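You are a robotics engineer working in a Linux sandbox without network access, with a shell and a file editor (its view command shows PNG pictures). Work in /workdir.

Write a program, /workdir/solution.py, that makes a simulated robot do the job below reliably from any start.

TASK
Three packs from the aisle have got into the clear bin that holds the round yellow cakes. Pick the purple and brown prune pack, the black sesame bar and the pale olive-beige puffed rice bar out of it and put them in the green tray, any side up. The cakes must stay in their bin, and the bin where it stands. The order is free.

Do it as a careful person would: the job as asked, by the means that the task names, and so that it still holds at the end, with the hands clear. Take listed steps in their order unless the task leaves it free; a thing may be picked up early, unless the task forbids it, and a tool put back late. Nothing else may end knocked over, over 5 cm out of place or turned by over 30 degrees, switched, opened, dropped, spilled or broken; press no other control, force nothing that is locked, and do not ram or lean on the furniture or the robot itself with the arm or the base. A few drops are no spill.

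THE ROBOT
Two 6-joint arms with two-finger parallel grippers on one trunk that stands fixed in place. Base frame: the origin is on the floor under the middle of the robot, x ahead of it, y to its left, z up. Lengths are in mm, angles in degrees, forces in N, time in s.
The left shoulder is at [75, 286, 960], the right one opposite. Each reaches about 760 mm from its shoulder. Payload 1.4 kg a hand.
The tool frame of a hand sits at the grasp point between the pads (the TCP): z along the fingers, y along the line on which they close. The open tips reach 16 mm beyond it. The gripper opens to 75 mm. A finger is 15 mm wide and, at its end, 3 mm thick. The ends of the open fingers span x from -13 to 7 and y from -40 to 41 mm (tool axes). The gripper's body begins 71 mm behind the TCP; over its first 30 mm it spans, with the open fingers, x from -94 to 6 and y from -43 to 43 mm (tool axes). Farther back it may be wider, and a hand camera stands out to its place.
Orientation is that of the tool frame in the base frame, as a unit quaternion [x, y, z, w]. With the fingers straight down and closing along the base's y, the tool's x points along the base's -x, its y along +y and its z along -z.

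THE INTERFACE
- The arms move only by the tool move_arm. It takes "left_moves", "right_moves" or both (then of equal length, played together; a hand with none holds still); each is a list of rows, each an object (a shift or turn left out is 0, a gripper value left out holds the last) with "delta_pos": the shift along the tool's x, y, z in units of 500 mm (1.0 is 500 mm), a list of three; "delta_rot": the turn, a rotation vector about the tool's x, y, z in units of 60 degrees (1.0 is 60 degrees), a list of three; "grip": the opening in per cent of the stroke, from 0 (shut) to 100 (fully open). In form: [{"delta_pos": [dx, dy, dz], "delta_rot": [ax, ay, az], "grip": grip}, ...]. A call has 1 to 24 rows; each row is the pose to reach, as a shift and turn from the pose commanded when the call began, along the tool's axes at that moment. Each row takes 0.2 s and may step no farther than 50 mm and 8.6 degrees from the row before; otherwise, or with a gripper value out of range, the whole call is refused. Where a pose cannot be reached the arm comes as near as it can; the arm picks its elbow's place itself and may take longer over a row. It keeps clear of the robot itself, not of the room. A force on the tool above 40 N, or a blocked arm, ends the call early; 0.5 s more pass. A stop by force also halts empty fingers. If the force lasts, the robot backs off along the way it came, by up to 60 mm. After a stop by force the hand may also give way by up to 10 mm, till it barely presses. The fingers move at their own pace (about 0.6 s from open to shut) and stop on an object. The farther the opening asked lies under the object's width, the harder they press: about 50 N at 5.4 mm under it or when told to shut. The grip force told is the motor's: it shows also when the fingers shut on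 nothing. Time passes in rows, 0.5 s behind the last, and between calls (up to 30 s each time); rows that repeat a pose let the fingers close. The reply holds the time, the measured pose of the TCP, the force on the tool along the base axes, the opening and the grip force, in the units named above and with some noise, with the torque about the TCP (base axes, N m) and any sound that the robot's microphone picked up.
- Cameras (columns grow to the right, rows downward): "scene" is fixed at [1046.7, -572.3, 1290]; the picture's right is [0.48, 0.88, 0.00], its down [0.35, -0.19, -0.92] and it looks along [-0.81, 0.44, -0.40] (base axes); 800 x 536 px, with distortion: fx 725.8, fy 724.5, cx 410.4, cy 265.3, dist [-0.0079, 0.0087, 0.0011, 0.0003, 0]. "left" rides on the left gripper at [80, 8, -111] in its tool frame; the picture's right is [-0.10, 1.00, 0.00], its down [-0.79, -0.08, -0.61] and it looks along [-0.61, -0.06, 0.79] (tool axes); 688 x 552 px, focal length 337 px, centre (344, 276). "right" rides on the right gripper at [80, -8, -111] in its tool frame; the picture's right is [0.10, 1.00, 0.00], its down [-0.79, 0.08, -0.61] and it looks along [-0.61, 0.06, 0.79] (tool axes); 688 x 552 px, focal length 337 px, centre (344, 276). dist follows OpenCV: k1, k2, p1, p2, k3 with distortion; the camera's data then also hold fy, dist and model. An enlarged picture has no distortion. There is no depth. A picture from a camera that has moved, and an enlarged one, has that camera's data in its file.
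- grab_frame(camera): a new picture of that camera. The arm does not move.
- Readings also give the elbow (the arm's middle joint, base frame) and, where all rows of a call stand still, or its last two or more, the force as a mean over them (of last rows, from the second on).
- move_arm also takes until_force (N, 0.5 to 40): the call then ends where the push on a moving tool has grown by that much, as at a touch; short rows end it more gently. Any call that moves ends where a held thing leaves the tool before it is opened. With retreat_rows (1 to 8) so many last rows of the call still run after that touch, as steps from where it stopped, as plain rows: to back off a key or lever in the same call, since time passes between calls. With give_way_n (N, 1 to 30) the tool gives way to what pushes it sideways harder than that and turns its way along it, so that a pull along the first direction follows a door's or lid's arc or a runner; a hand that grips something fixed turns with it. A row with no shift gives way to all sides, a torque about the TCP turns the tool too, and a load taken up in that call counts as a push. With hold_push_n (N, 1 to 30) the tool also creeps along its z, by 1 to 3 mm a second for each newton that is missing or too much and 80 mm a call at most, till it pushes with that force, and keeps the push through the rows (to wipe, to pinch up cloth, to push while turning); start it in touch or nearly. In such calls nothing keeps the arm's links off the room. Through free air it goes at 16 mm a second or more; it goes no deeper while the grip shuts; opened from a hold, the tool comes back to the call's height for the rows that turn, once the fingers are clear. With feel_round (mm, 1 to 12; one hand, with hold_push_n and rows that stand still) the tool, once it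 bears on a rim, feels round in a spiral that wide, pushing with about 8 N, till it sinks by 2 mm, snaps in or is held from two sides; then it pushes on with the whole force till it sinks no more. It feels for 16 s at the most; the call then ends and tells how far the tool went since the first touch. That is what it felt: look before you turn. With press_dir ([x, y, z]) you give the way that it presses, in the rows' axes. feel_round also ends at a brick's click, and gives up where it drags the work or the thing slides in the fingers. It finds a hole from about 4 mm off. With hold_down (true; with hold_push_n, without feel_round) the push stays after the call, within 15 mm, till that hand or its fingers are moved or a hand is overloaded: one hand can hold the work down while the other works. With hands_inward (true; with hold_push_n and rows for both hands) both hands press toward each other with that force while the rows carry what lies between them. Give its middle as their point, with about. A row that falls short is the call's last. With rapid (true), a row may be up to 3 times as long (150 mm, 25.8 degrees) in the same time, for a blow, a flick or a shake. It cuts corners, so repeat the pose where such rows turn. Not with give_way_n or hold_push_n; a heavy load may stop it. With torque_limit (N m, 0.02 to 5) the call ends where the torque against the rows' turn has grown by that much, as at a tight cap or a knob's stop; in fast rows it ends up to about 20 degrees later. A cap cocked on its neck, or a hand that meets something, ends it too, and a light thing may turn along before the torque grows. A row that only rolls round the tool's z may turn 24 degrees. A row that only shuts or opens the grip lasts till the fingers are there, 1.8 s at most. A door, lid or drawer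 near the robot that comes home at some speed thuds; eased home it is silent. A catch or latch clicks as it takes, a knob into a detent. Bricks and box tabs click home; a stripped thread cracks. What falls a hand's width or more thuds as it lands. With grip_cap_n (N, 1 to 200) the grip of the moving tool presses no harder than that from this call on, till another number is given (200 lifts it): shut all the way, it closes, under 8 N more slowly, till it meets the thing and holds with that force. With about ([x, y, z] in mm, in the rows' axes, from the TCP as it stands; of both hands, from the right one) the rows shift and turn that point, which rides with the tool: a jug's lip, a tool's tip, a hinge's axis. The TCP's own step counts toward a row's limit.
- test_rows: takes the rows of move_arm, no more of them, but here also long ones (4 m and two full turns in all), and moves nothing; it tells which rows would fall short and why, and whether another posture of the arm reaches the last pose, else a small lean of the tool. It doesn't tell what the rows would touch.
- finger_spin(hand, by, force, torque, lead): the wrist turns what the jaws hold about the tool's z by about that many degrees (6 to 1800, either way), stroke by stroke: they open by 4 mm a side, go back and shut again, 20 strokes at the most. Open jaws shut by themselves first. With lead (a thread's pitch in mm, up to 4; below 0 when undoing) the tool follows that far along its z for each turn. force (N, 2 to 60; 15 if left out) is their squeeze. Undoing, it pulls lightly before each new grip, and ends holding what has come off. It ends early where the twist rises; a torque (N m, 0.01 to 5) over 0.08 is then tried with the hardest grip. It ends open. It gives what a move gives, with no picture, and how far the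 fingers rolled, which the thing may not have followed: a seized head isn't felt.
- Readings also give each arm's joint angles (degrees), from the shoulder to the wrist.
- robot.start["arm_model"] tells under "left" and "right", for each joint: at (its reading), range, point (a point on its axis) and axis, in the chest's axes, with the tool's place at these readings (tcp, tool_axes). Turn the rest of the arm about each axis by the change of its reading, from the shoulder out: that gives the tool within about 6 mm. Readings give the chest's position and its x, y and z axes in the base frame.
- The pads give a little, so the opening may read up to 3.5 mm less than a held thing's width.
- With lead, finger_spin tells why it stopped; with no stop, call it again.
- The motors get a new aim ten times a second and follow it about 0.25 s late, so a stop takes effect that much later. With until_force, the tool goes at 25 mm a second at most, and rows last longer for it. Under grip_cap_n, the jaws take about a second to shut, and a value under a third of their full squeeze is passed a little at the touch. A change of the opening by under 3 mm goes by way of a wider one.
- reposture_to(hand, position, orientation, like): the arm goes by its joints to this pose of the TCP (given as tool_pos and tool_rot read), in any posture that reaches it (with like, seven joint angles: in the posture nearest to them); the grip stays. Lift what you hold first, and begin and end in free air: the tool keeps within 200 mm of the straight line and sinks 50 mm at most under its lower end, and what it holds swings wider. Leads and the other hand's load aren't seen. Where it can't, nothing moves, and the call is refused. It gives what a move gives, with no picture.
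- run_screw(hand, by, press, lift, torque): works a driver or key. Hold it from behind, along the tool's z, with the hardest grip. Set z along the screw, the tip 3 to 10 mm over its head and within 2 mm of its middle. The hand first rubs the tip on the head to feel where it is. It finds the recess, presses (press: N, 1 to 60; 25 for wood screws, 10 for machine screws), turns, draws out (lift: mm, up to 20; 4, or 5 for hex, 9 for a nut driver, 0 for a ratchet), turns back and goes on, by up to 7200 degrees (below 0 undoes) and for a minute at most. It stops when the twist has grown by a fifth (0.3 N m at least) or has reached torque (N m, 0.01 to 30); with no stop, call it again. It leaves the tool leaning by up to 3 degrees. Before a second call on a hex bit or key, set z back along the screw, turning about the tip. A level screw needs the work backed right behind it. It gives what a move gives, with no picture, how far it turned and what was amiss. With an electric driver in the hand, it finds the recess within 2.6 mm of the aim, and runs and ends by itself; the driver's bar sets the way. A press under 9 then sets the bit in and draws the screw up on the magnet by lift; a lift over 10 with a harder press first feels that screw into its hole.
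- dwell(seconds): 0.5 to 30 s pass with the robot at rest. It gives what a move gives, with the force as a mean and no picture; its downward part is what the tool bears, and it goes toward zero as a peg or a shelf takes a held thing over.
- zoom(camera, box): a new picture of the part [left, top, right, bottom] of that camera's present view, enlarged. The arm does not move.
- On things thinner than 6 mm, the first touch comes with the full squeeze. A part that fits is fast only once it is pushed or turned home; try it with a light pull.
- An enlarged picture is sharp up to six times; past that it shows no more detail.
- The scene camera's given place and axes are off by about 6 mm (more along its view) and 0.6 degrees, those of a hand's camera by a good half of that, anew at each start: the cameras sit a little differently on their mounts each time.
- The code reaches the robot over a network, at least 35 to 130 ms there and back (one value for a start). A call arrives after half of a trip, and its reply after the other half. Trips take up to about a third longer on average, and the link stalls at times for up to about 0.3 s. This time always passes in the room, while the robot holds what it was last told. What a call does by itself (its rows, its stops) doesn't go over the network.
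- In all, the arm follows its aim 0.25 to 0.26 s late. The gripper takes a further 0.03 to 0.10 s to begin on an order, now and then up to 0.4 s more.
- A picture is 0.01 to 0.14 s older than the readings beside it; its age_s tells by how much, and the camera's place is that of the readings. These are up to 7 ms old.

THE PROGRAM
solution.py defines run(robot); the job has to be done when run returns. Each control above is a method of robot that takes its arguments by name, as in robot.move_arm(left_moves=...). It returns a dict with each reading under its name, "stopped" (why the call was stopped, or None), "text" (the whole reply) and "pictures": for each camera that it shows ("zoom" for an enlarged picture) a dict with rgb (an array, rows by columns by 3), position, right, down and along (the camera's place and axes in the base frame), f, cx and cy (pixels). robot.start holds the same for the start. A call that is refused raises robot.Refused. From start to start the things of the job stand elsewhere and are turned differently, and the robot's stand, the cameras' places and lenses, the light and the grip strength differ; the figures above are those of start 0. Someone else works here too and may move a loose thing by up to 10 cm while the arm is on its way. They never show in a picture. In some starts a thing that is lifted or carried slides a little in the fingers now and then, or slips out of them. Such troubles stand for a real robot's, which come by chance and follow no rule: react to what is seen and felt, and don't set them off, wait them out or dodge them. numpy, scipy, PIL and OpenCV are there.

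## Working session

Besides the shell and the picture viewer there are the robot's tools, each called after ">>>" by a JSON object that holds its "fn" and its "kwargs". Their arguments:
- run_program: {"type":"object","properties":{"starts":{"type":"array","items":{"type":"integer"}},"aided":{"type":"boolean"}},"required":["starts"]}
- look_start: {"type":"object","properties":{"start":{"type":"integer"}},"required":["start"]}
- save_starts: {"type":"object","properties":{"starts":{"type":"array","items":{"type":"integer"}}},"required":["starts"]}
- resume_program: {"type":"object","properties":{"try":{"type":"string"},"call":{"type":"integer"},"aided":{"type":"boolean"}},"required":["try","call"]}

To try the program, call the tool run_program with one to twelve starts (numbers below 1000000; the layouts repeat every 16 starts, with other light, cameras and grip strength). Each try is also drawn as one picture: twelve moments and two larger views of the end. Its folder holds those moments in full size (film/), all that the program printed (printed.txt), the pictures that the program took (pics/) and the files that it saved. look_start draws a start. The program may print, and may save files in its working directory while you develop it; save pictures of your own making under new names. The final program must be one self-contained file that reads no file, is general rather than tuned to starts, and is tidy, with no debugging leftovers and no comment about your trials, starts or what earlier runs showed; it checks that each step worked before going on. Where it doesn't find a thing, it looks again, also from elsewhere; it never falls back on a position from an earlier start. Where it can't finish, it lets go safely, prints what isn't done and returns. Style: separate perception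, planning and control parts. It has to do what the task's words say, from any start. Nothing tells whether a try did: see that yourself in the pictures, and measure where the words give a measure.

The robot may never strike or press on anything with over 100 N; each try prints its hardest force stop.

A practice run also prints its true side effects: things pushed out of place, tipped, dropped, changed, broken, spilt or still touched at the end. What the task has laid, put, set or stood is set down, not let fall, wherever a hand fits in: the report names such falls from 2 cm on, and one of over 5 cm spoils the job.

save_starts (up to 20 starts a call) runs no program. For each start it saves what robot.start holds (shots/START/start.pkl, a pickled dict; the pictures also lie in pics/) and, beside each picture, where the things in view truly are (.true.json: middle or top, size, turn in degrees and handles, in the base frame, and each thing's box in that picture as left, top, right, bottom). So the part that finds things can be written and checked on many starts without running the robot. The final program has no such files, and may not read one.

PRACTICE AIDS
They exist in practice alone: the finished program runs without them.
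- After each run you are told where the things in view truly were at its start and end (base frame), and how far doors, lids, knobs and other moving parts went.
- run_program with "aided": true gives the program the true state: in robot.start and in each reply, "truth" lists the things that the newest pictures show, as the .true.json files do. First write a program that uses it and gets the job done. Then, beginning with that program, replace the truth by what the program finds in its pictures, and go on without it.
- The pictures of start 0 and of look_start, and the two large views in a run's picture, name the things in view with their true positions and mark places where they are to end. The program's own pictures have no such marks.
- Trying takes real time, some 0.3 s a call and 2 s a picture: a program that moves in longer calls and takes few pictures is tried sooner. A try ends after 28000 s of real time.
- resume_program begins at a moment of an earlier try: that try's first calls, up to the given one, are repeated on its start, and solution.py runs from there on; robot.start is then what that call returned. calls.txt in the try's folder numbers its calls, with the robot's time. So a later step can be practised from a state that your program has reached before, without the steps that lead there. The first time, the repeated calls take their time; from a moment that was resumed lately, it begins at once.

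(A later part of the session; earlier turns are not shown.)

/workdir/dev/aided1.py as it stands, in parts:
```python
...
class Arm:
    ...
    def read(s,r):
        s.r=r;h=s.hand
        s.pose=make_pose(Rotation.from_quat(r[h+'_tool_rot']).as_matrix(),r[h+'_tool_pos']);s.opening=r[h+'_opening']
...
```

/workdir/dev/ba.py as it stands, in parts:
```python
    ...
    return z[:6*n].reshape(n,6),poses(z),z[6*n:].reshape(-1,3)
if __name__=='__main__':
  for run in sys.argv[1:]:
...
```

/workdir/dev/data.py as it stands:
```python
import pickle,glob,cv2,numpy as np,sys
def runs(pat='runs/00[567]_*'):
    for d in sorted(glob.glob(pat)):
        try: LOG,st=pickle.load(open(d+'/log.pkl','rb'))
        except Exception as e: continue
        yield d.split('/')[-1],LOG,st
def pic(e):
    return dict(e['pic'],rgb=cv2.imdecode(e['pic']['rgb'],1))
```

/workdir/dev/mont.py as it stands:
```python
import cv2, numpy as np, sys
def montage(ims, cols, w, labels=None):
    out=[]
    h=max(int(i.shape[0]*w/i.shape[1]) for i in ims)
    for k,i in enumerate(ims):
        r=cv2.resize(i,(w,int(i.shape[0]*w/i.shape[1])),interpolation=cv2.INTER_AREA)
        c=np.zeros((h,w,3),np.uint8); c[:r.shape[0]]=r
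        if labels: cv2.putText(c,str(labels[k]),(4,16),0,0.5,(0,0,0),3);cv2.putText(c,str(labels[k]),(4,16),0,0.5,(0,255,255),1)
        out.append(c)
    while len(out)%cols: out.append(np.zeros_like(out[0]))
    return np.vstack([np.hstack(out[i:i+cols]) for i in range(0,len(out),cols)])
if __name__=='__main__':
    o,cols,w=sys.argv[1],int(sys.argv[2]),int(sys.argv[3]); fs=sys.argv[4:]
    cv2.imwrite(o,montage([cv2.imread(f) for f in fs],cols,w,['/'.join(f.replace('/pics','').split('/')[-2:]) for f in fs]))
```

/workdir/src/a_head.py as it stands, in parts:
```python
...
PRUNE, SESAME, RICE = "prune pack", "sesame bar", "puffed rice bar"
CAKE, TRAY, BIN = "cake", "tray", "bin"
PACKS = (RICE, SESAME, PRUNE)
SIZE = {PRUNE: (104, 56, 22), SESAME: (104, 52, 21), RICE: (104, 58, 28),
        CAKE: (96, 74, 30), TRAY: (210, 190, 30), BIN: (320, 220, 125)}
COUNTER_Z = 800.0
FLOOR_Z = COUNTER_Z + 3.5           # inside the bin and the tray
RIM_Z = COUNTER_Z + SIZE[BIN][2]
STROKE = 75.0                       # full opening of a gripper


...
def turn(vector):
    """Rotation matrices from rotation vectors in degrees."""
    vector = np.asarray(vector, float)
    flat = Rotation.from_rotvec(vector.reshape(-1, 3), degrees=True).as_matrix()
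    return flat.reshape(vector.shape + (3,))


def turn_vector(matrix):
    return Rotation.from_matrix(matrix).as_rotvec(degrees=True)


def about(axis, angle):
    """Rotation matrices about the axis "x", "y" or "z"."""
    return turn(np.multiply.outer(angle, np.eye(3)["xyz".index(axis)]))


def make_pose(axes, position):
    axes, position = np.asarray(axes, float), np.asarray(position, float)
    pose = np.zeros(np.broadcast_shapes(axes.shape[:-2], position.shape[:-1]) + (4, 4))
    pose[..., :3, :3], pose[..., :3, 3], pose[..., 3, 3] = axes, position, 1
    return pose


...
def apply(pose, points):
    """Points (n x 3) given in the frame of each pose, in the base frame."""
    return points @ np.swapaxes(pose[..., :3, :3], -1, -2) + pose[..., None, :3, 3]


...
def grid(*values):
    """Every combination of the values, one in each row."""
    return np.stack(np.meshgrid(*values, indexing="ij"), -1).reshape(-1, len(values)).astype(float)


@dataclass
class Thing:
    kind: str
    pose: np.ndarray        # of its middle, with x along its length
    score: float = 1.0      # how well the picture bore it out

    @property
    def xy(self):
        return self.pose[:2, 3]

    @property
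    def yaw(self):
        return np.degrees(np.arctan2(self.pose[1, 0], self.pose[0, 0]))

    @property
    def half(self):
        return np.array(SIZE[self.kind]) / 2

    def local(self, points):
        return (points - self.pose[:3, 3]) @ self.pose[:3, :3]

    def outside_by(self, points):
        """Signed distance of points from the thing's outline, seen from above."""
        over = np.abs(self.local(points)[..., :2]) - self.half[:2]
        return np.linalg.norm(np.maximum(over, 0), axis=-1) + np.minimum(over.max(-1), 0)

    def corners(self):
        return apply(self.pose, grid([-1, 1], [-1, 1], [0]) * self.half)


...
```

View /workdir/pics/m.jpg

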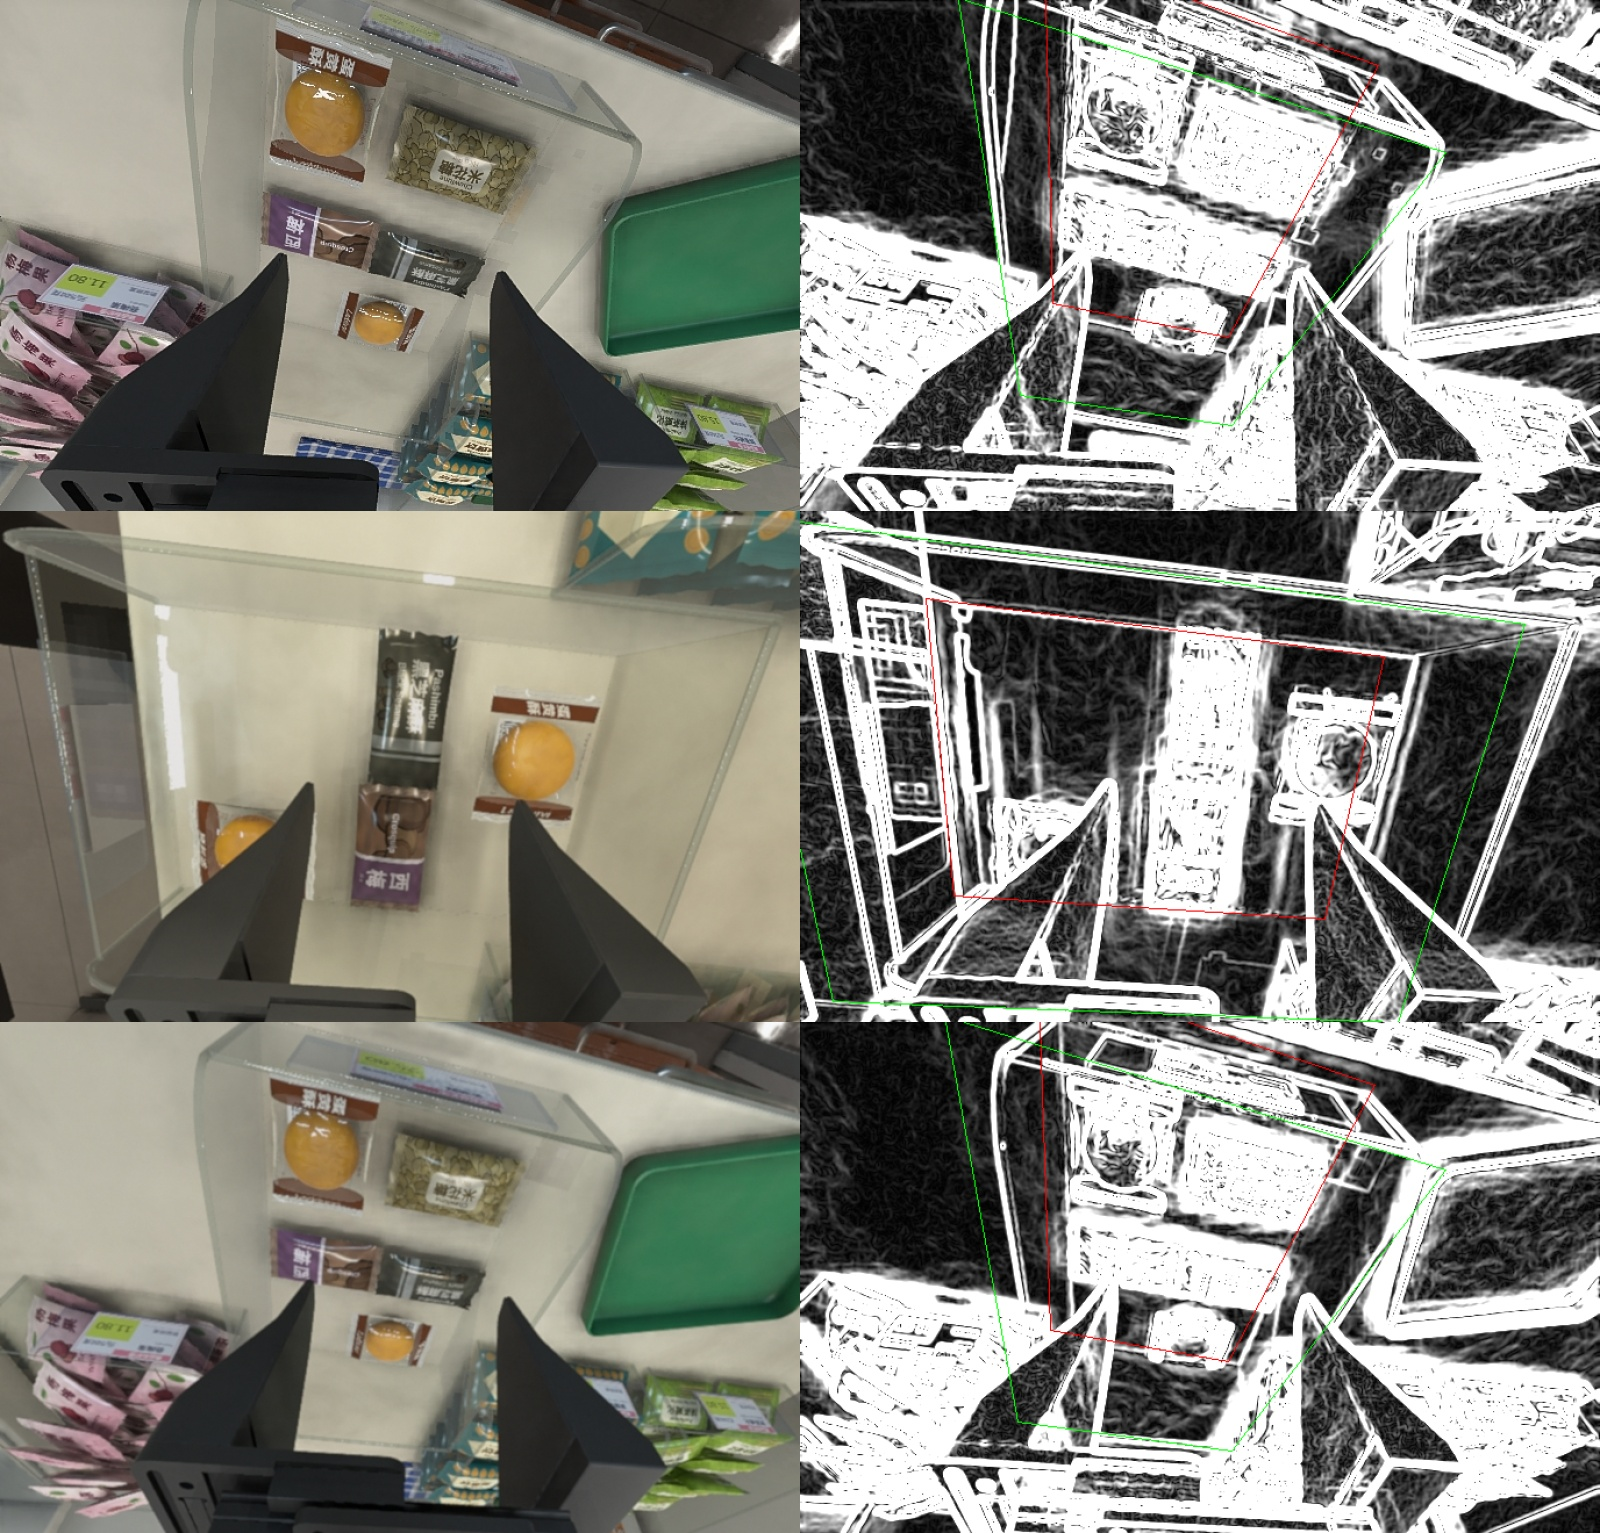

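```bash
cd /workdir && cat > src/b_see.py <<'E'
# ======================================================================================
# Perception
# ======================================================================================

PALE, GREY, BLACK, PURPLE, BROWN, RUST, ORANGE, OLIVE, GREEN, OTHER, HIDDEN = range(11)

# Ranges of hue, saturation and brightness, all reckoned against the counter's colour.
PALETTE = {GREY: ((-180, 180), (0, 0.13), (0, 9)),
           PALE: ((-180, 180), (0, 0.13), (0.72, 9)),
           BLACK: ((-180, 180), (0, 0.2), (0, 0.53)),
           PURPLE: ((30, 85), (0.15, 9), (0, 1.05)),
           BROWN: ((-58, 20), (0.11, 0.46), (0, 0.9)),
           RUST: ((-48, -10), (0.46, 9), (0, 9)),
           ORANGE: ((-78, -48), (0.42, 9), (0.62, 9)),
           OLIVE: ((-122, -68), (0.12, 0.5), (0.3, 1.02)),
           GREEN: ((-170, -135), (0.2, 9), (0, 1.0))}


class View:
    """A picture from a hand camera, with every pixel named by its colour."""

    def __init__(self, picture, camera, screens):
        """screens are point clouds around whatever hides part of the picture."""
        self.camera = camera
        self.focus, self.centre = picture["f"], np.array([picture["cx"], picture["cy"]])
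        self.rgb = cv2.GaussianBlur(picture["rgb"].astype(np.float32), (0, 0), 1.2) + 4
        hidden = np.zeros(self.rgb.shape[:2], np.uint8)
        for points in screens:
            cv2.fillConvexPoly(hidden, cv2.convexHull(self.pixels(points).astype(np.int32)), 1)
        hidden = cv2.dilate(hidden, cv2.getStructuringElement(cv2.MORPH_ELLIPSE, (15, 15))) > 0
        hidden[[0, -1]] = hidden[:, [0, -1]] = True
        self.colours = self.name_colours(hidden)

    def name_colours(self, hidden):
        height, width = hidden.shape
        gripper = self.rgb[-height // 7:, width * 2 // 5:width * 3 // 5].mean((0, 1))
        white = gripper / gripper[1] * [1.03, 1, 0.93]
        shown = self.rgb[~hidden][::7] / white
        neutral = shown[shown.max(1) < 1.13 * shown.min(1)].max(1)
        balanced = self.rgb / white / max(np.percentile(np.r_[neutral, 0], 80), 130)
        chroma = np.log(balanced[..., 0] / balanced[..., 1]) + 1j * np.log(balanced[..., 2] / balanced[..., 1])
        measures = np.angle(chroma, deg=True), np.abs(chroma), balanced.max(-1)
        colours = np.full(hidden.shape, OTHER, np.uint8)
        for colour, ranges in PALETTE.items():
            colours[np.all([(low <= m) & (m <= high) for m, (low, high) in zip(measures, ranges)], 0)] = colour
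        colours[hidden] = HIDDEN
        return colours

    def pixels(self, points):
        seen = (points - self.camera[:3, 3]) @ self.camera[:3, :3]
        return self.centre + self.focus * seen[..., :2] / np.maximum(seen[..., 2:], 1)

    def places(self, pixels, height):
        """Where the rays of the pixels come down to a height."""
        rays = np.c_[(pixels - self.centre) / self.focus, np.ones(len(pixels))] @ self.camera[:3, :3].T
        return self.camera[:3, 3] + rays * (height - self.camera[2, 3]) / np.minimum(rays[:, 2:], -0.01)

    def sample(self, image, pixels):
        column, row = np.moveaxis(np.rint(pixels).astype(int), -1, 0)
        return image[row.clip(0, image.shape[0] - 1), column.clip(0, image.shape[1] - 1)]

    def colours_at(self, points):
        return self.sample(self.colours, self.pixels(points))

    def places_of(self, colour, height, spacing):
        """A lattice of the places on the counter that show a patch of the colour."""
        patch = cv2.blur(np.float32(self.colours == colour), (7, 7))[::3, ::3] > 0.6
        places = self.places(np.argwhere(patch)[:, ::-1] * 3, height)[:, :2]
        places = places[((places > WORK_AREA[0]) & (places < WORK_AREA[1])).all(1)]
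        return np.unique(np.rint(places / spacing), axis=0) * spacing

    def edges(self, blur):
        """Faint and strong edges alike, as complex numbers that hold twice their direction."""
        light = np.log(self.rgb.mean(-1))
        slope = (cv2.Sobel(light, -1, 1, 0) + 1j * cv2.Sobel(light, -1, 0, 1)) / 8
        edges = -slope ** 2 / (np.abs(slope) ** 2 + 0.007 ** 2) * (self.colours != HIDDEN)
        edges = cv2.GaussianBlur(edges.real, (0, 0), blur) + 1j * cv2.GaussianBlur(edges.imag, (0, 0), blur)
        return edges * (self.colours != HIDDEN)


def flat_poses(guesses):
    """Poses from rows of x, y, z and yaw."""
    poses = np.zeros(guesses.shape[:-1] + (4, 4))
    cos, sin = np.cos(np.radians(guesses[..., 3])), np.sin(np.radians(guesses[..., 3]))
    poses[..., 0, 0], poses[..., 0, 1], poses[..., 1, 0], poses[..., 1, 1] = cos, -sin, sin, cos
    poses[..., :3, 3], poses[..., 2, 2], poses[..., 3, 3] = guesses[..., :3], 1, 1
    return poses


def climb(rate, guesses, step, rounds):
    """Improve each guess by ever smaller steps; returns the guesses and their ratings."""
    moves = grid(*([0, -size, size] if size else [0] for size in step))
    for shrink in 0.7 ** np.arange(rounds):
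        trials = guesses[:, None] + moves * shrink
        ratings = rate(flat_poses(trials))
        guesses = trials[np.arange(len(trials)), ratings.argmax(1)]
    return guesses, ratings.max(1)


def best_apart(guesses, ratings, count, distance):
    """The best rated guesses, no two of them close together and turned alike."""
    chosen = []
    while len(guesses) and len(chosen) < count:
        chosen.append(guesses[ratings.argmax()])
        apart = np.linalg.norm(guesses - chosen[-1], axis=1) > distance
        guesses, ratings = guesses[apart], ratings[apart]
    return np.array(chosen)


class Stencil:
    """Points on and around a thing, each with what every colour there says for or against it."""

    def __init__(self, kind, spacing):
        half = np.array(SIZE[kind][:2]) / 2
        steps = (np.arange(spacing / 2, size + 12, spacing) for size in half)
        self.points = grid(*(np.r_[-step, step] for step in steps), [0])
        x, y = self.points[:, :2].T
        self.body = (np.abs(x) < half[0]) & (np.abs(y) < half[1])
        self.votes = np.zeros((len(x), HIDDEN + 1))
        self.votes[self.body, :HIDDEN] = -0.7
        for zone, votes in self.zones(kind, x, y):
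            for colour, vote in votes.items():
                self.votes[zone, colour] = vote
        central = 1.1 - 0.15 * ((x / half[0]) ** 2 + (y / half[1]) ** 2)
        self.votes[self.body] *= central[self.body, None]
        self.votes /= self.body.sum()

    def zones(self, kind, x, y):
        body, around = self.body, ~self.body
        if kind == RICE:
            label = (np.abs(x) < 27) & (np.abs(y) < 17)
            return [(body, {OLIVE: 1, GREY: -0.3}), (label, {PALE: 0.5, GREY: 0.5}), (around, {OLIVE: -0.7})]
        if kind == SESAME:
            inner = (np.abs(x) < 42) & (np.abs(y) < 20)
            return [(body, {BLACK: 1, GREY: 0}), (inner, {GREY: 0.5, PALE: 0}), (around, {BLACK: -1.2})]
        if kind == PRUNE:
            return [(body, {PURPLE: 0.3, BROWN: 0.7, RUST: 0, GREY: -0.1, BLACK: -0.2, OTHER: 0}),
                    (body & (x > 12), {PURPLE: 1.6, BROWN: 0}), (around, {PURPLE: -1, BROWN: -0.6})]
        return [(body, dict.fromkeys((PALE, GREY, BROWN, RUST, OTHER), 0)),
                (np.hypot(x, y) < 29, {ORANGE: 1.8, PALE: -0.5, GREY: -0.5, OTHER: -0.5}),
                (body & (np.abs(x) > 30), {RUST: 1.2, BROWN: 0.8}), (around, {ORANGE: -1})]

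    def rate(self, view, poses):
        return self.votes[np.arange(len(self.points)), view.colours_at(apply(poses, self.points))].sum(-1)

    def shown(self, view, poses):
        return (view.colours_at(apply(poses, self.points[self.body])) != HIDDEN).mean(-1)


KEY_COLOUR = {RICE: OLIVE, SESAME: BLACK, PRUNE: PURPLE, CAKE: ORANGE}


def find_packs(view, kind, floor):
    """Whatever looks like a pack of that kind lying at the floor's height, the best first."""
    height = floor + SIZE[kind][2] / 2
    places = view.places_of(KEY_COLOUR[kind], height, 10)
    if not len(places):
        return []
    index, yaw = grid(range(len(places)), range(0, 360 if kind == PRUNE else 180, 20)).T
    guesses = np.c_[places[index.astype(int)], np.full_like(yaw, height), yaw]
    if kind == PRUNE:
        guesses[:, :2] -= 32 * flat_poses(guesses)[:, :2, 0]
    rough, fine = Stencil(kind, 10), Stencil(kind, 2.5)
    guesses = best_apart(guesses, rough.rate(view, flat_poses(guesses)), 12 if kind == CAKE else 6, 45)
    guesses, ratings = climb(lambda poses: fine.rate(view, poses), guesses, (5, 5, 0, 8), 8)
    found = []
    for index in np.argsort(-ratings):
        pose = flat_poses(guesses[index])
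        if ratings[index] > 0.15 and all(np.linalg.norm(pose[:2, 3] - other.xy) > 50 for other in found):
            found.append(Thing(kind, pose, ratings[index], fine.shown(view, pose)))
    return found


def tray_outline(view):
    """Pixels along the outside of the largest green patch, where it meets the counter."""
    green = cv2.morphologyEx(np.uint8(view.colours == GREEN), cv2.MORPH_OPEN, np.ones((3, 3)))
    solid = cv2.erode(green, np.ones((11, 11)))
    _, patches = cv2.connectedComponents(green)
    green = np.isin(patches, np.unique(patches[solid > 0])).astype(np.uint8)
    plain = cv2.erode(np.uint8(view.colours <= GREY), np.ones((3, 3)))
    rim = (green > cv2.erode(green, np.ones((3, 3)))) & (cv2.dilate(plain, np.ones((9, 9))) > 0)
    return np.argwhere(rim)[:, ::-1]


def tray_misfit(view, outline, poses):
    """How far the ray of each outline pixel passes outside the tray."""
    rays = np.c_[(outline - view.centre) / view.focus, np.ones(len(outline))] @ view.camera[:3, :3].T
    rays = rays @ poses[..., :3, :3]
    eye = (view.camera[:3, 3] - poses[..., None, :3, 3]) @ poses[..., :3, :3]
    half, misfits = np.array(SIZE[TRAY]) / 2, []
    for height, inset in ((half[2], 0), (-half[2], TRAY_TAPER)):
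        places = eye[..., :2] + rays[..., :2] * (height - eye[..., 2:]) / np.minimum(rays[..., 2:], -0.01)
        over = np.abs(places) - (half[:2] - inset - TRAY_CORNER)
        misfits.append(np.linalg.norm(np.maximum(over, 0), axis=-1) + np.minimum(over.max(-1), 0) - TRAY_CORNER)
    return np.minimum(*misfits)

TRAY_TAPER, TRAY_CORNER = 2.0, 10.0
E
python3 - <<'E'
import re
s=open('/workdir/src/a_head.py').read()
s=s.replace('''    score: float = 1.0      # how well the picture bore it out
''','''    score: float = 1.0      # how well the picture bore it out
    shown: float = 1.0      # the share of it that was in view
''')
s=s.replace('''STROKE = 75.0                       # full opening of a gripper
''','''WORK_AREA = np.array([[270, -450], [820, 420]])

STROKE = 75.0                       # full opening of a gripper
TIP = 16.0                          # how far the fingertips reach beyond the TCP
''')
s=s.replace('''@dataclass
class Thing:''','''def finger_points(opening, side):
    """Points on one finger, in the tool frame."""
    points = []
    for z in np.linspace(TIP, -66, 10):
        heel = np.interp(-z, [-TIP, 0, 20, 40, 56], [-10, -18, -30, -52, -94])
        thickness = np.interp(-z, [-TIP, 11, 48], [3.5, 6.5, 24])
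        across = np.linspace(heel, 7, int((7 - heel) // 12) + 2)
        points.append(grid(across, side * (opening / 2 + np.array([0, thickness])), [z]))
    return np.vstack(points)


def palm_points(opening):
    """Points on the gripper's body, in the tool frame."""
    wide = max(opening / 2 + 24, 43)
    return np.vstack([grid(np.linspace(-94, 7, 9), np.linspace(-wide, wide, 10), [-66]),
                      grid([-94, -44, 7], [-43, 0, 43], [-86, -101])])


@dataclass
class Thing:''')
open('/workdir/src/a_head.py','w').write(s)
E
cat > dev/common.py <<'E'
import sys,time;sys.path.insert(0,'/workdir/dev')
from data import *
from mont import montage
for f in ('a_head','b_see','c_kin'): exec(open(f'/workdir/src/{f}.py').read())
np.set_printoptions(precision=2,suppress=True,linewidth=200)
COL=np.array([[230,230,230],[150,150,150],[20,20,20],[200,0,160],[50,80,130],[0,0,220],[0,170,255],[60,190,190],[60,160,0],[255,200,120],[90,40,40]],np.uint8)
def thing(o):
    k={'egg cake pack':CAKE,'returns tray':TRAY,'egg yolk cake bin':BIN}.get(o['name'],o['name'])
    if 'corners' in o:
        c=np.array(o['corners']);u=c[1]-c[0]+c[2]-c[3];v=c[2]-c[1]+c[3]-c[0];u=max(u,v,key=np.linalg.norm);o=dict(o,yaw=np.degrees(np.arctan2(u[1],u[0])))
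    if k in SIZE: return Thing(k,make_pose(about('z',o.get('yaw',-90)+(90 if k==BIN else 0)),np.array(o['centre'])+([1.5,0,0] if k==BIN else 0)))
def campose(p):
    u,_,v=np.linalg.svd(np.transpose([p['right'],p['down'],p['along']]));return make_pose(u@v,p['position'])
def toolpose(r,h): return make_pose(Rotation.from_quat(r[h+'_tool_rot']).as_matrix(),r[h+'_tool_pos'])
def mkview(e,C=None):
    p=pic(e);h=e['cam'];T=toolpose(e['read'],h);o=e['read'][h+'_opening'];C0=campose(p)
    if C is not None:T=C@np.linalg.inv(C0)@T
    return View(p,C0 if C is None else C,[apply(T,x) for x in (finger_points(o,-1),finger_points(o,1),palm_points(o))])
def draw(im,v,t,col,z=0):
    P=apply(t.pose,np.array([[-1,-1,z],[1,-1,z],[1,1,z],[-1,1,z]])*t.half)
    cv2.polylines(im,[v.pixels(P).clip(-3000,3000).astype(np.int32)],True,col,1,cv2.LINE_AA)
E
cat > /tmp/t.py <<'E'
exec(open('dev/common.py').read())
ims=[];lab=[]
for pat,tag in (('runs/007_start7','over'),('runs/007_start13','ses160'),('runs/006_start3','over2'),('runs/006_start2','lend'),('runs/006_start4','pruup'),('runs/005_start1','sesup')):
    d,LOG,st=next(runs(pat));e=[e for e in LOG if e['tag']==tag][0];t0=time.time();v=mkview(e)
    im=pic(e)['rgb'][...,::-1].copy()
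    for k in PACKS+(CAKE,):
        for t in find_packs(v,k,FLOOR_Z):
            draw(im,v,t,(0,0,255));cv2.putText(im,f'{k[:3]} {t.score:.2f} {t.shown:.1f}',tuple(v.pixels(t.pose[:3,3]).astype(int)),0,.5,(255,0,0),2)
    for u in tray_outline(v): im[u[1],u[0]]=(255,0,255)
    print(time.time()-t0)
    ims+=[im[:450],COL[v.colours][:450]]
cv2.imwrite('pics/m.jpg',montage(ims,4,500))
E
python3 /tmp/t.py
```

```text
0.6205923557281494
0.45899081230163574
0.5577754974365234
0.4266510009765625
0.33193087577819824
0.4691450595855713
```

View /workdir/pics/m.jpg

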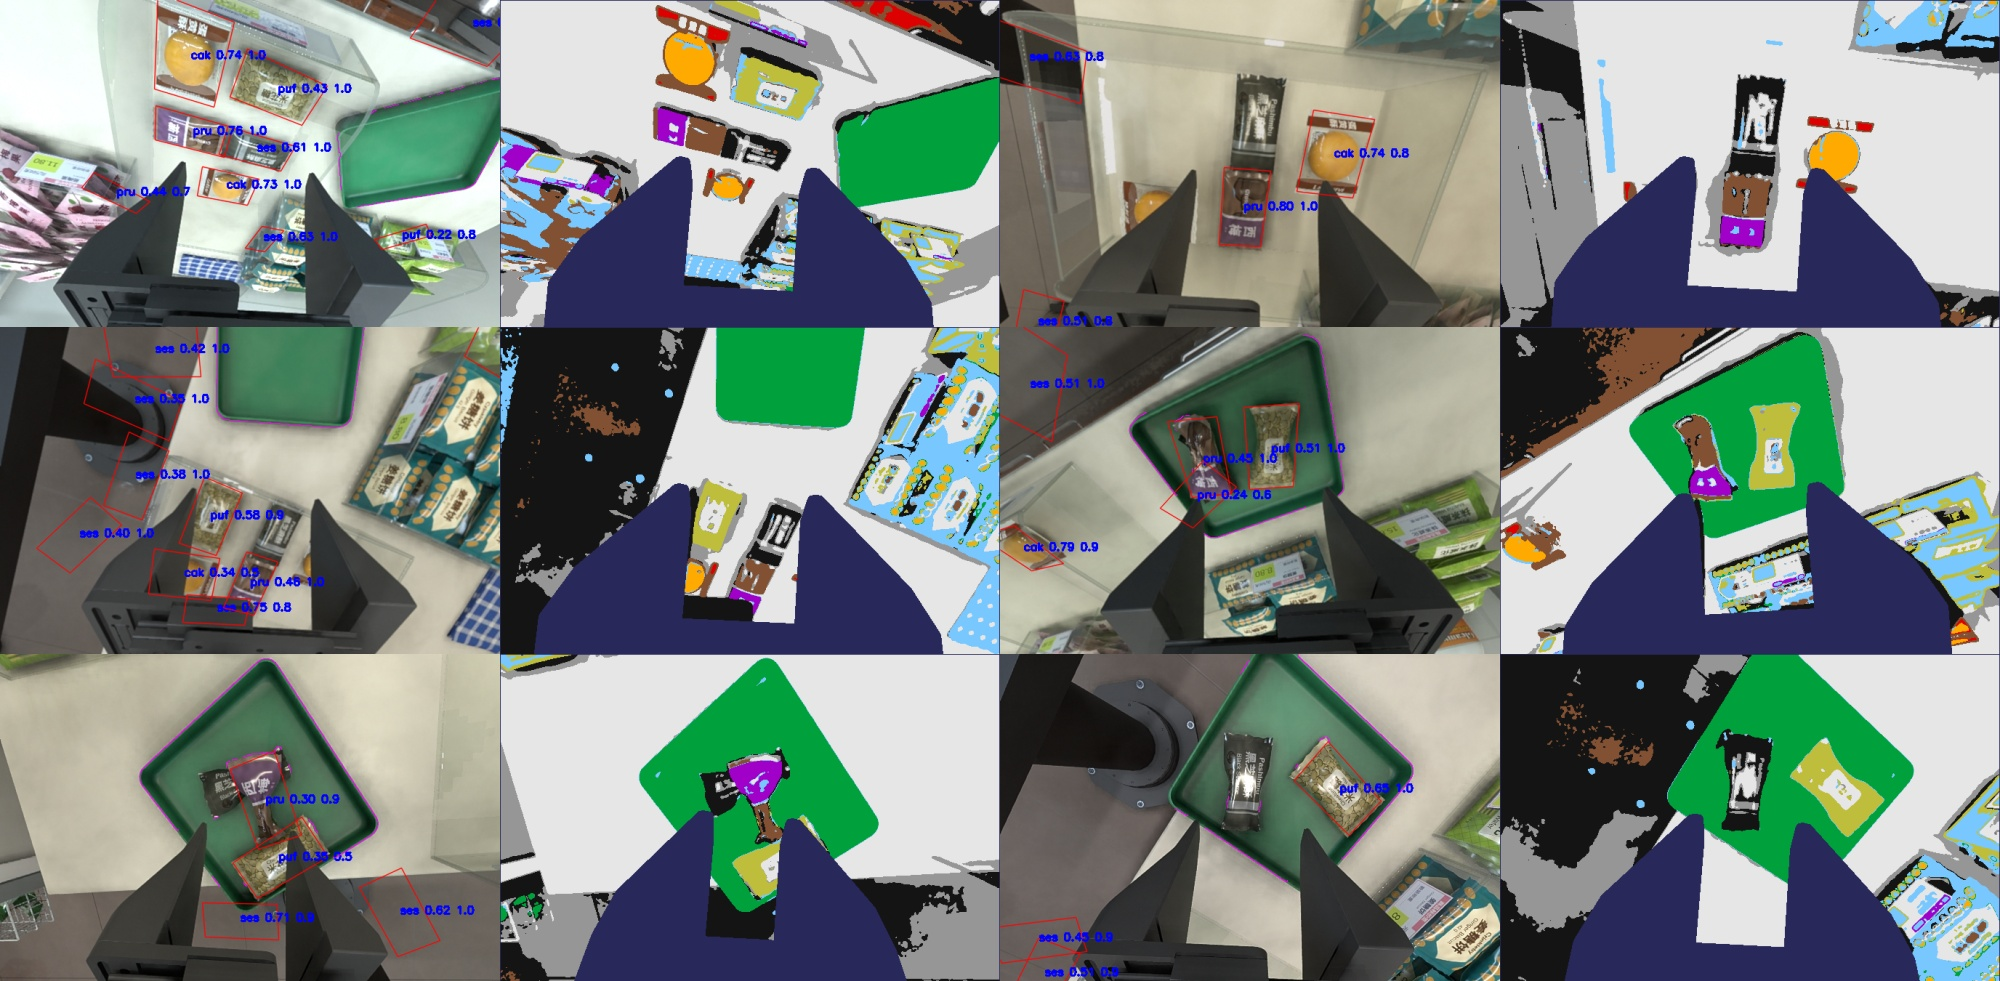

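```bash
cd /workdir && cat > /tmp/t.py <<'E'
exec(open('dev/common.py').read())
ims=[];lab=[]
for d,LOG,st in runs():
    for e in [[e for e in LOG if e['tag']==t][-1:] for t in ('lend',)]:
        if not e: continue
        e=e[0];ims.append(pic(e)['rgb'][10:290,130:500,::-1].copy());lab.append(d)
for pat in ('runs/007_start8','runs/007_start11','runs/006_start2','runs/007_start10'):
    d,LOG,st=next(runs(pat))
    for e in [e for e in LOG if e['tag'].endswith('160')][-4::3]:
        ims.append(pic(e)['rgb'][0:400,80:608,::-1].copy());lab.append(d+e['tag'])
cv2.imwrite('pics/m.jpg',montage(ims,5,370,lab))
E
python3 /tmp/t.py
```

```text
(no output)
```

View /workdir/pics/m.jpg

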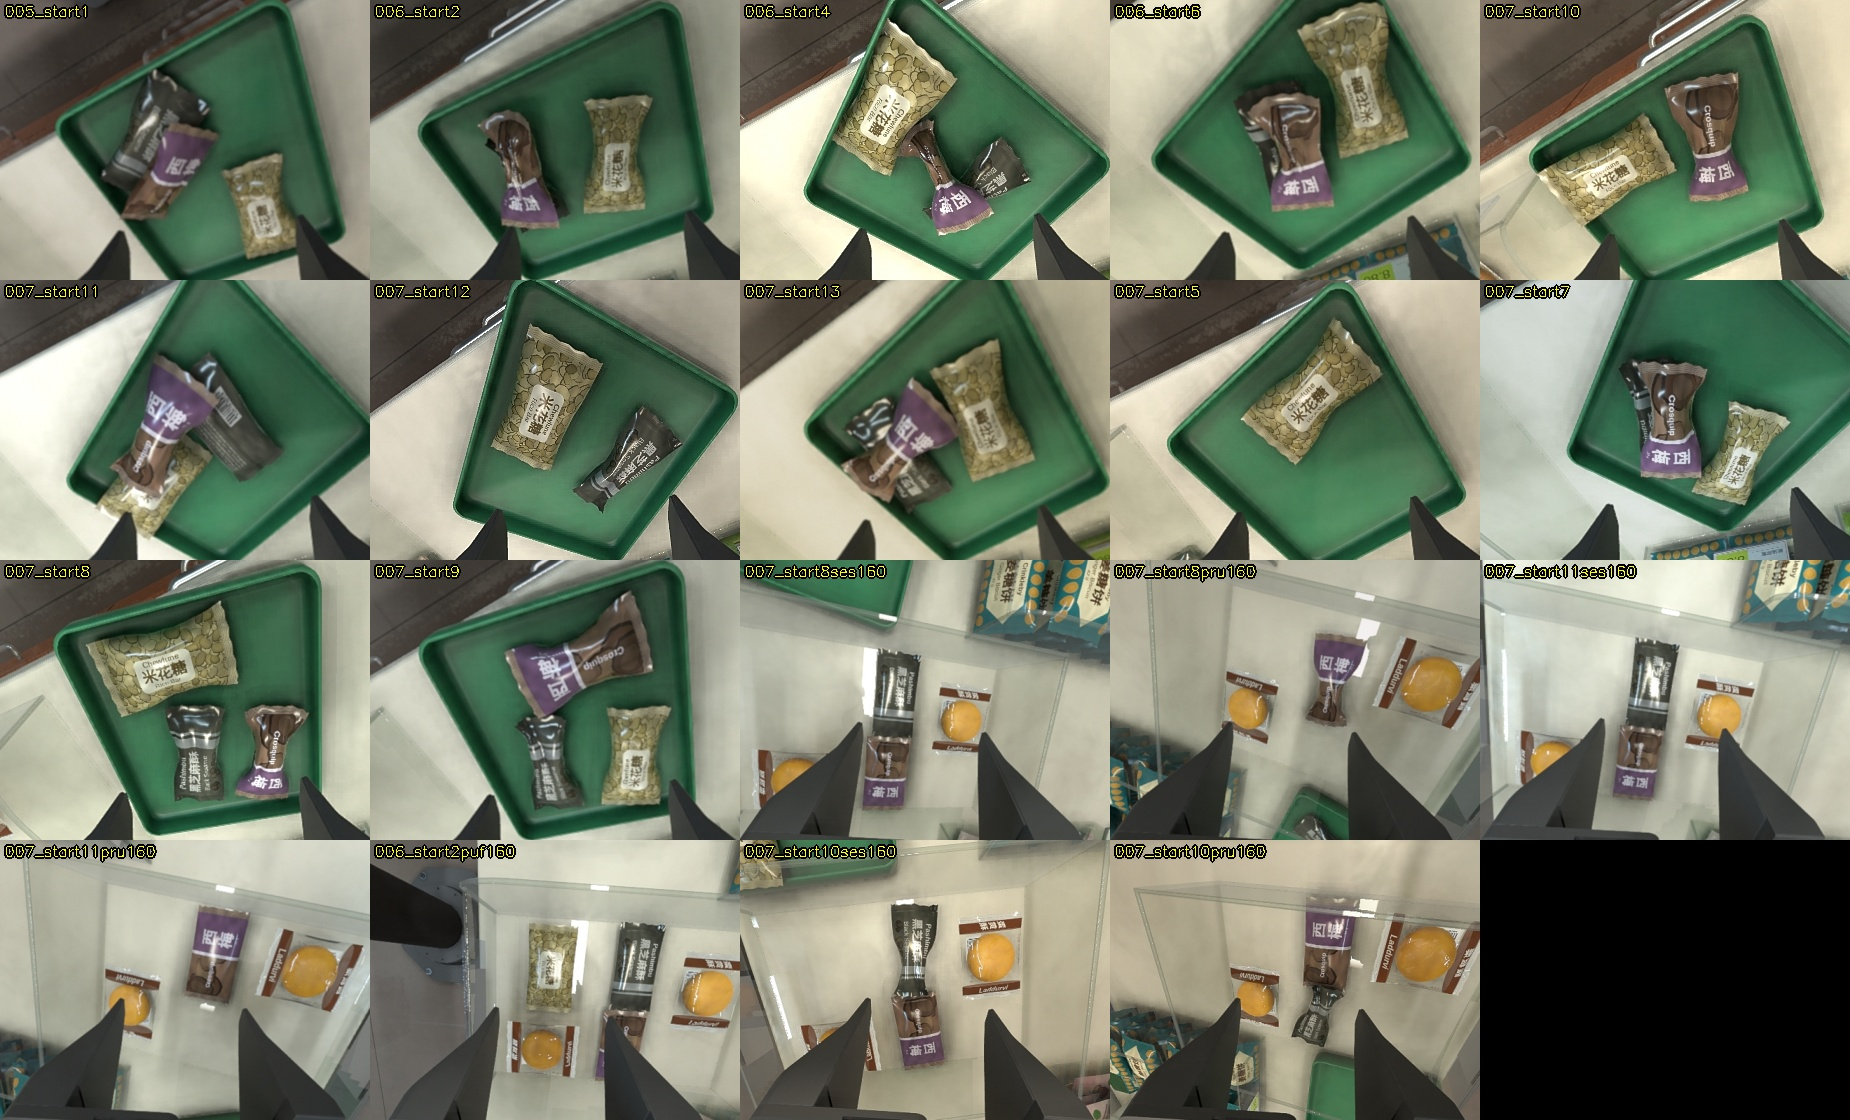

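```bash
cd /workdir && python3 - <<'E'
s=open('src/a_head.py').read()
s=s.replace('''np.linspace(-wide, wide, 10), [-66]),''','''np.linspace(-wide, wide, 10), [-66]),
                      grid([7], [-43, 0, 43], [-59]),''')
open('src/a_head.py','w').write(s)
s=open('src/b_see.py').read()
s=s.replace('''        self.votes /= self.body.sum()
''','''        self.votes /= self.body.sum()
        self.flanks = grid([-1, 1], np.linspace(-40, 40, 7), half[1] + [8, 16])
        self.flanks = np.c_[self.flanks[:, 1], self.flanks[:, 0] * self.flanks[:, 2], np.zeros(28)]
        self.ground = np.zeros(HIDDEN + 1)
        self.ground[[PALE, GREEN, OLIVE, PURPLE, ORANGE, BROWN, GREY]] = 1, 1, 0.5, 0.5, 0.5, 0.1, 0.1
        self.ground[list(KEY_COLOURS[kind])] = 0
''')
s=s.replace('''    def shown(self, view, poses):''','''    def lies_free(self, view, poses):
        """From 0 to 1: how surely counter or tray shows on both sides, not floor or other goods."""
        ground = self.ground[view.colours_at(apply(poses, self.flanks))]
        return np.minimum(ground.reshape(ground.shape[:-1] + (2, -1)).mean(-1).min(-1) / 0.35, 1)

    def shown(self, view, poses):''')
s=s.replace('''KEY_COLOUR = {RICE: OLIVE, SESAME: BLACK, PRUNE: PURPLE, CAKE: ORANGE}


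''','')
s=s.replace('''class Stencil:''','''KEY_COLOURS = {RICE: (OLIVE,), SESAME: (BLACK,), PRUNE: (PURPLE, BROWN), CAKE: (ORANGE,)}


class Stencil:''')
s=s.replace("KEY_COLOUR[kind]","KEY_COLOURS[kind]").replace("def places_of(self, colour,","def places_of(self, colours,").replace("np.float32(self.colours == colour)","np.float32(np.isin(self.colours, colours))")
s=s.replace('''    if kind == PRUNE:
        guesses[:, :2] -= 32 * flat_poses(guesses)[:, :2, 0]
''','')
s=s.replace('''    guesses = best_apart(guesses, rough.rate(view, flat_poses(guesses)), 12 if kind == CAKE else 6, 45)
''','''    poses = flat_poses(guesses)
    guesses = best_apart(guesses, rough.rate(view, poses) + 0.5 * rough.lies_free(view, poses), 8, 45)
''')
s=s.replace('''    found = []
    for index''','''    if kind != CAKE:
        ratings *= 0.2 + 0.8 * fine.lies_free(view, flat_poses(guesses))
    found = []
    for index''')
s=s.replace('''(inner, {GREY: 0.5, PALE: 0}), (around, {BLACK: -1.2})]''','''(inner, {GREY: 0.8, PALE: 0.3, OTHER: 0}), (around, {BLACK: -1.2, OTHER: -0.5})]''')
s=s.replace('''        return np.unique(np.rint(places / spacing), axis=0) * spacing''','''        cells = np.unique(np.rint(places / spacing), axis=0)
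        return np.unique((cells[:, None] + grid([-1, 0, 1], [-1, 0, 1])).reshape(-1, 2), axis=0) * spacing''')
s=s.replace('''
TRAY_TAPER, TRAY_CORNER = 2.0, 10.0
''','''
TRAY_TAPER, TRAY_CORNER = 2.0, 10.0


def bin_edges(spacing):
    """Pairs of points along the edges of the bin, whose front wall is the lower one."""
    x, y, top = np.array(SIZE[BIN]) / 2 - [2, 2, 0]
    bottom, front = FLOOR_Z - COUNTER_Z - top, BIN_FRONT - top
    lines = [((-x, -y, front), (-x, y, front)), ((x, -y, top), (x, y, top))]
    for side in (-1, 1):
        lines += [((side * x, -y, bottom), (side * x, y, bottom)), ((-x, side * y, bottom), (x, side * y, bottom)),
                  ((35 - x, side * y, top), (x, side * y, top)), ((-x, side * y, bottom), (-x, side * y, front)),
                  ((x, side * y, bottom), (x, side * y, top))]
    chains = [np.linspace(a, b, int(np.linalg.norm(np.subtract(a, b)) / spacing) + 1) for a, b in lines]
    return np.vstack([chain[:-1] for chain in chains]), np.vstack([chain[1:] for chain in chains])


def rate_bin(view, edges, poses, spacing):
    """How well the edges in the picture run along those of a bin at each pose."""
    first, second = (view.pixels(apply(poses, points)) for points in bin_edges(spacing))
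    run = (second - first) @ [1, 1j] + 1e-9
    return (view.sample(edges, (first + second) / 2) * np.conj(run) / run).real.mean(-1)

BIN_FRONT = 88.0
''')
open('src/b_see.py','w').write(s)
E
cat > dev/calib.py <<'E'
# true camera pose of each logged view, from the true places of the things
exec(open('dev/common.py').read())
from scipy.optimize import minimize
from multiprocessing import Pool
ST={k:Stencil(k,2.5) for k in PACKS+(CAKE,)}
def solve(e):
    v=mkview(e);C0=v.camera.copy();ts=[(thing(o),o) for o in e['truth'] if thing(o)]
    E={b:v.edges(b) for b in (4,1.5)};ol=tray_outline(v)[::4]
    piv=v.places(np.array([[344,180]]),815)[0]
    def X(p): # moves true things to where they appear
        R=turn(p[...,3:]);return make_pose(R,piv+p[...,:3]-R@piv)
    def f(p,b):
        M=X(p);s=-0.0002*(p[...,3:]**2).sum(-1)
        for t,o in ts:
            if t.kind in ST and 'yaw' in o and t.pose[2,3]<823:
                s=s+np.maximum(ST[t.kind].rate(v,M@t.pose),ST[t.kind].rate(v,M@t.pose@make_pose(about('z',180),[0,0,0])) if t.kind==PRUNE else -9)
            if t.kind==BIN:s=s+2*rate_bin(v,E[b],M@t.pose,5)
            if t.kind==TRAY and len(ol)>30:s=s+(1/(1+(tray_misfit(v,ol,M@t.pose)/(1.5*b))**2)).sum(-1)/200
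        return s
    rng=np.random.default_rng(0);m=np.zeros(6);cov=np.diag(np.array([12,12,6,1.5,1.5,1.5])**2)
    for it in range(14):
        P=rng.multivariate_normal(m,cov,150);s=f(P,4 if it<5 else 1.5);el=P[np.argsort(-s)[:30]]
        cov=.4*cov+.6*((el-m).T@(el-m))/30;m=el.mean(0)
    return dict(tag=e['tag'],cam=e['cam'],C0=C0,C=np.linalg.inv(X(m))@C0,score=f(m[None],1.5)[0],sd=np.sqrt(np.diag(cov)),read=e['read'],piv=piv)
if __name__=='__main__':
    try: out=pickle.load(open('dev/calib.pkl','rb'))
    except: out={}
    with Pool(2) as P:
        for d,LOG,st in runs(sys.argv[1]):
            idx=[i for i,e in enumerate(LOG) if e['tag'] in('over','over2','lend') or e['tag'][3:] in('160','75','up')]
            out[d]=(st,dict(zip(idx,P.map(solve,[LOG[i] for i in idx]))))
    pickle.dump(out,open('dev/calib.pkl','wb'))
E
export OMP_NUM_THREADS=1 OPENBLAS_NUM_THREADS=1; time python3 dev/calib.py 'runs/00[567]_*' && cat > /tmp/t.py <<'E'
exec(open('dev/common.py').read())
out=pickle.load(open('dev/calib.pkl','rb'))
for d in list(out)[2:5]:
    print(d)
    for i,c in out[d][1].items():
        T=toolpose(c['read'],c['cam']);D=c['C']@np.linalg.inv(c['C0']);Tt=D@T
        print(f"  {c['tag']:7s} {c['score']:.2f}",T[:3,3].round(),'dp',(Tt-T)[:3,3].round(1),'dr',turn_vector(D[:3,:3]).round(1))
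E
python3 /tmp/t.py
```

```text
006_start3
  over    4.44 [ 379. -111. 1022.] dp [ -9.  -10.9  14.7] dr [ 0.9  2.  -2.9]
  over2   3.04 [ 422.    0. 1043.] dp [  0.9 -10.9  15.4] dr [-0.   3.4 -2.5]
  puf160  3.61 [422. -92. 986.] dp [ 3.2 -3.5 18.7] dr [ 0.2  3.6 -2.8]
  puf75   3.27 [424. -89. 908.] dp [ 1.7 -5.3 18.8] dr [ 0.4  3.2 -3.4]
  pufup   1.27 [374. 209. 988.] dp [  1.7 -13.8  -0.9] dr [-0.5  2.  -1.2]
  ses160  2.89 [519. -86. 982.] dp [-8.5 -1.5 12.3] dr [ 0.   0.6 -2.7]
  ses75   2.60 [521. -81. 901.] dp [-0.3 -1.9 16.5] dr [-1.9  2.6 -3.3]
  sesup   1.45 [394. 150. 982.] dp [  1.6 -11.5   2.9] dr [-0.4  1.7 -2. ]
006_start4
  over    4.53 [ 378. -160. 1023.] dp [-2.9  0.5  2.4] dr [0.5 1.  2.9]
  over2   2.55 [ 425.  -50. 1041.] dp [ 8.2 -1.3  4.1] dr [1.5 1.8 3. ]
  puf160  3.52 [ 423. -144.  985.] dp [3.9 4.4 5.4] dr [2.1 0.9 2.9]
  puf75   3.16 [ 424. -141.  908.] dp [5.5 0.6 5.4] dr [2.7 1.8 2. ]
  pufup   0.89 [377. 120. 982.] dp [ 1.3  0.5 -1.2] dr [0.7 1.2 3.1]
  ses160  2.69 [ 518. -136.  989.] dp [-5.4  5.1 -0.4] dr [ 1. -2.  3.]
  ses75   2.26 [ 520. -132.  907.] dp [0.1 1.1 3.4] dr [ 1.7 -0.4  2.9]
  sesup   1.19 [448. 109. 983.] dp [-1.4  0.8 -0.4] dr [-0.3  0.   3.2]
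  pru160  2.57 [ 514. -179.  987.] dp [ 2.   0.3 -4.5] dr [0.6 2.3 3.2]
  pru75   2.02 [ 516. -188.  905.] dp [ 1.1  1.7 -5.6] dr [-0.7  2.   2.7]
  pruup   1.36 [402. 136. 985.] dp [  3.  -0. -11.] dr [-1.9  1.8  3.1]
  over    2.46 [ 384. -199. 1019.] dp [-5.1  1.3  0.3] dr [0.8 0.3 3.2]
  lend    2.00 [377. 169. 990.] dp [-1.7  2.1  7.2] dr [0.4 0.1 1.4]
006_start6
  over    4.45 [ 430. -111. 1026.] dp [-8.6  8.7  9.2] dr [ 1.9 -4.   2.8]
  over2   3.38 [ 493.  -18. 1042.] dp [-9.2 11.3 15.7] dr [ 1.9 -4.5  3.1]
  puf160  3.68 [472. -93. 977.] dp [-12.6  12.    3.4] dr [ 1.2 -3.2  2.7]
  puf75   3.37 [471. -89. 910.] dp [-1.1 17.4 17.8] dr [-1.1 -3.3  2.5]
  pufup   1.26 [446. 170. 990.] dp [-4.3 21.  18.3] dr [ 1.2 -1.1  2.1]
  ses160  3.10 [568. -85. 982.] dp [-15.5   9.8  13.5] dr [ 0.7 -6.6  3.2]
  ses75   2.01 [568. -82. 904.] dp [-1.7 11.1 17.6] dr [-0.2 -0.7  2.8]
  ses160  2.51 [556. -83. 966.] dp [-13.5   6.5  11.5] dr [ 0.9 -6.1  2.9]
  ses75   1.35 [553. -76. 902.] dp [-4.5  9.9 17.1] dr [ 0.4 -1.7  2.4]
  sesup   1.38 [482. 103. 975.] dp [-3.1 15.1 15.4] dr [ 2.8 -1.6  3. ]
  pru160  2.75 [ 548. -131.  987.] dp [-2.5  7.4 10.1] dr [ 1.4 -2.6  2.8]
  pru75   2.13 [ 549. -138.  906.] dp [-4.6  5.   4.9] dr [ 1.8 -2.6  2.9]
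  pruup   1.39 [480. 101. 979.] dp [-3.3 13.1 14.8] dr [ 3.5 -2.2  3.1]
  over    2.47 [ 433. -149. 1011.] dp [-10.4   8.8   9.2] dr [ 1.6 -4.4  2.8]
  lend    2.19 [463. 166. 994.] dp [ 4.1 -1.   1.2] dr [ 2.8 -1.2 -1.3]
real	1m49.822s
user	2m52.910s
sys	0m37.304s
```

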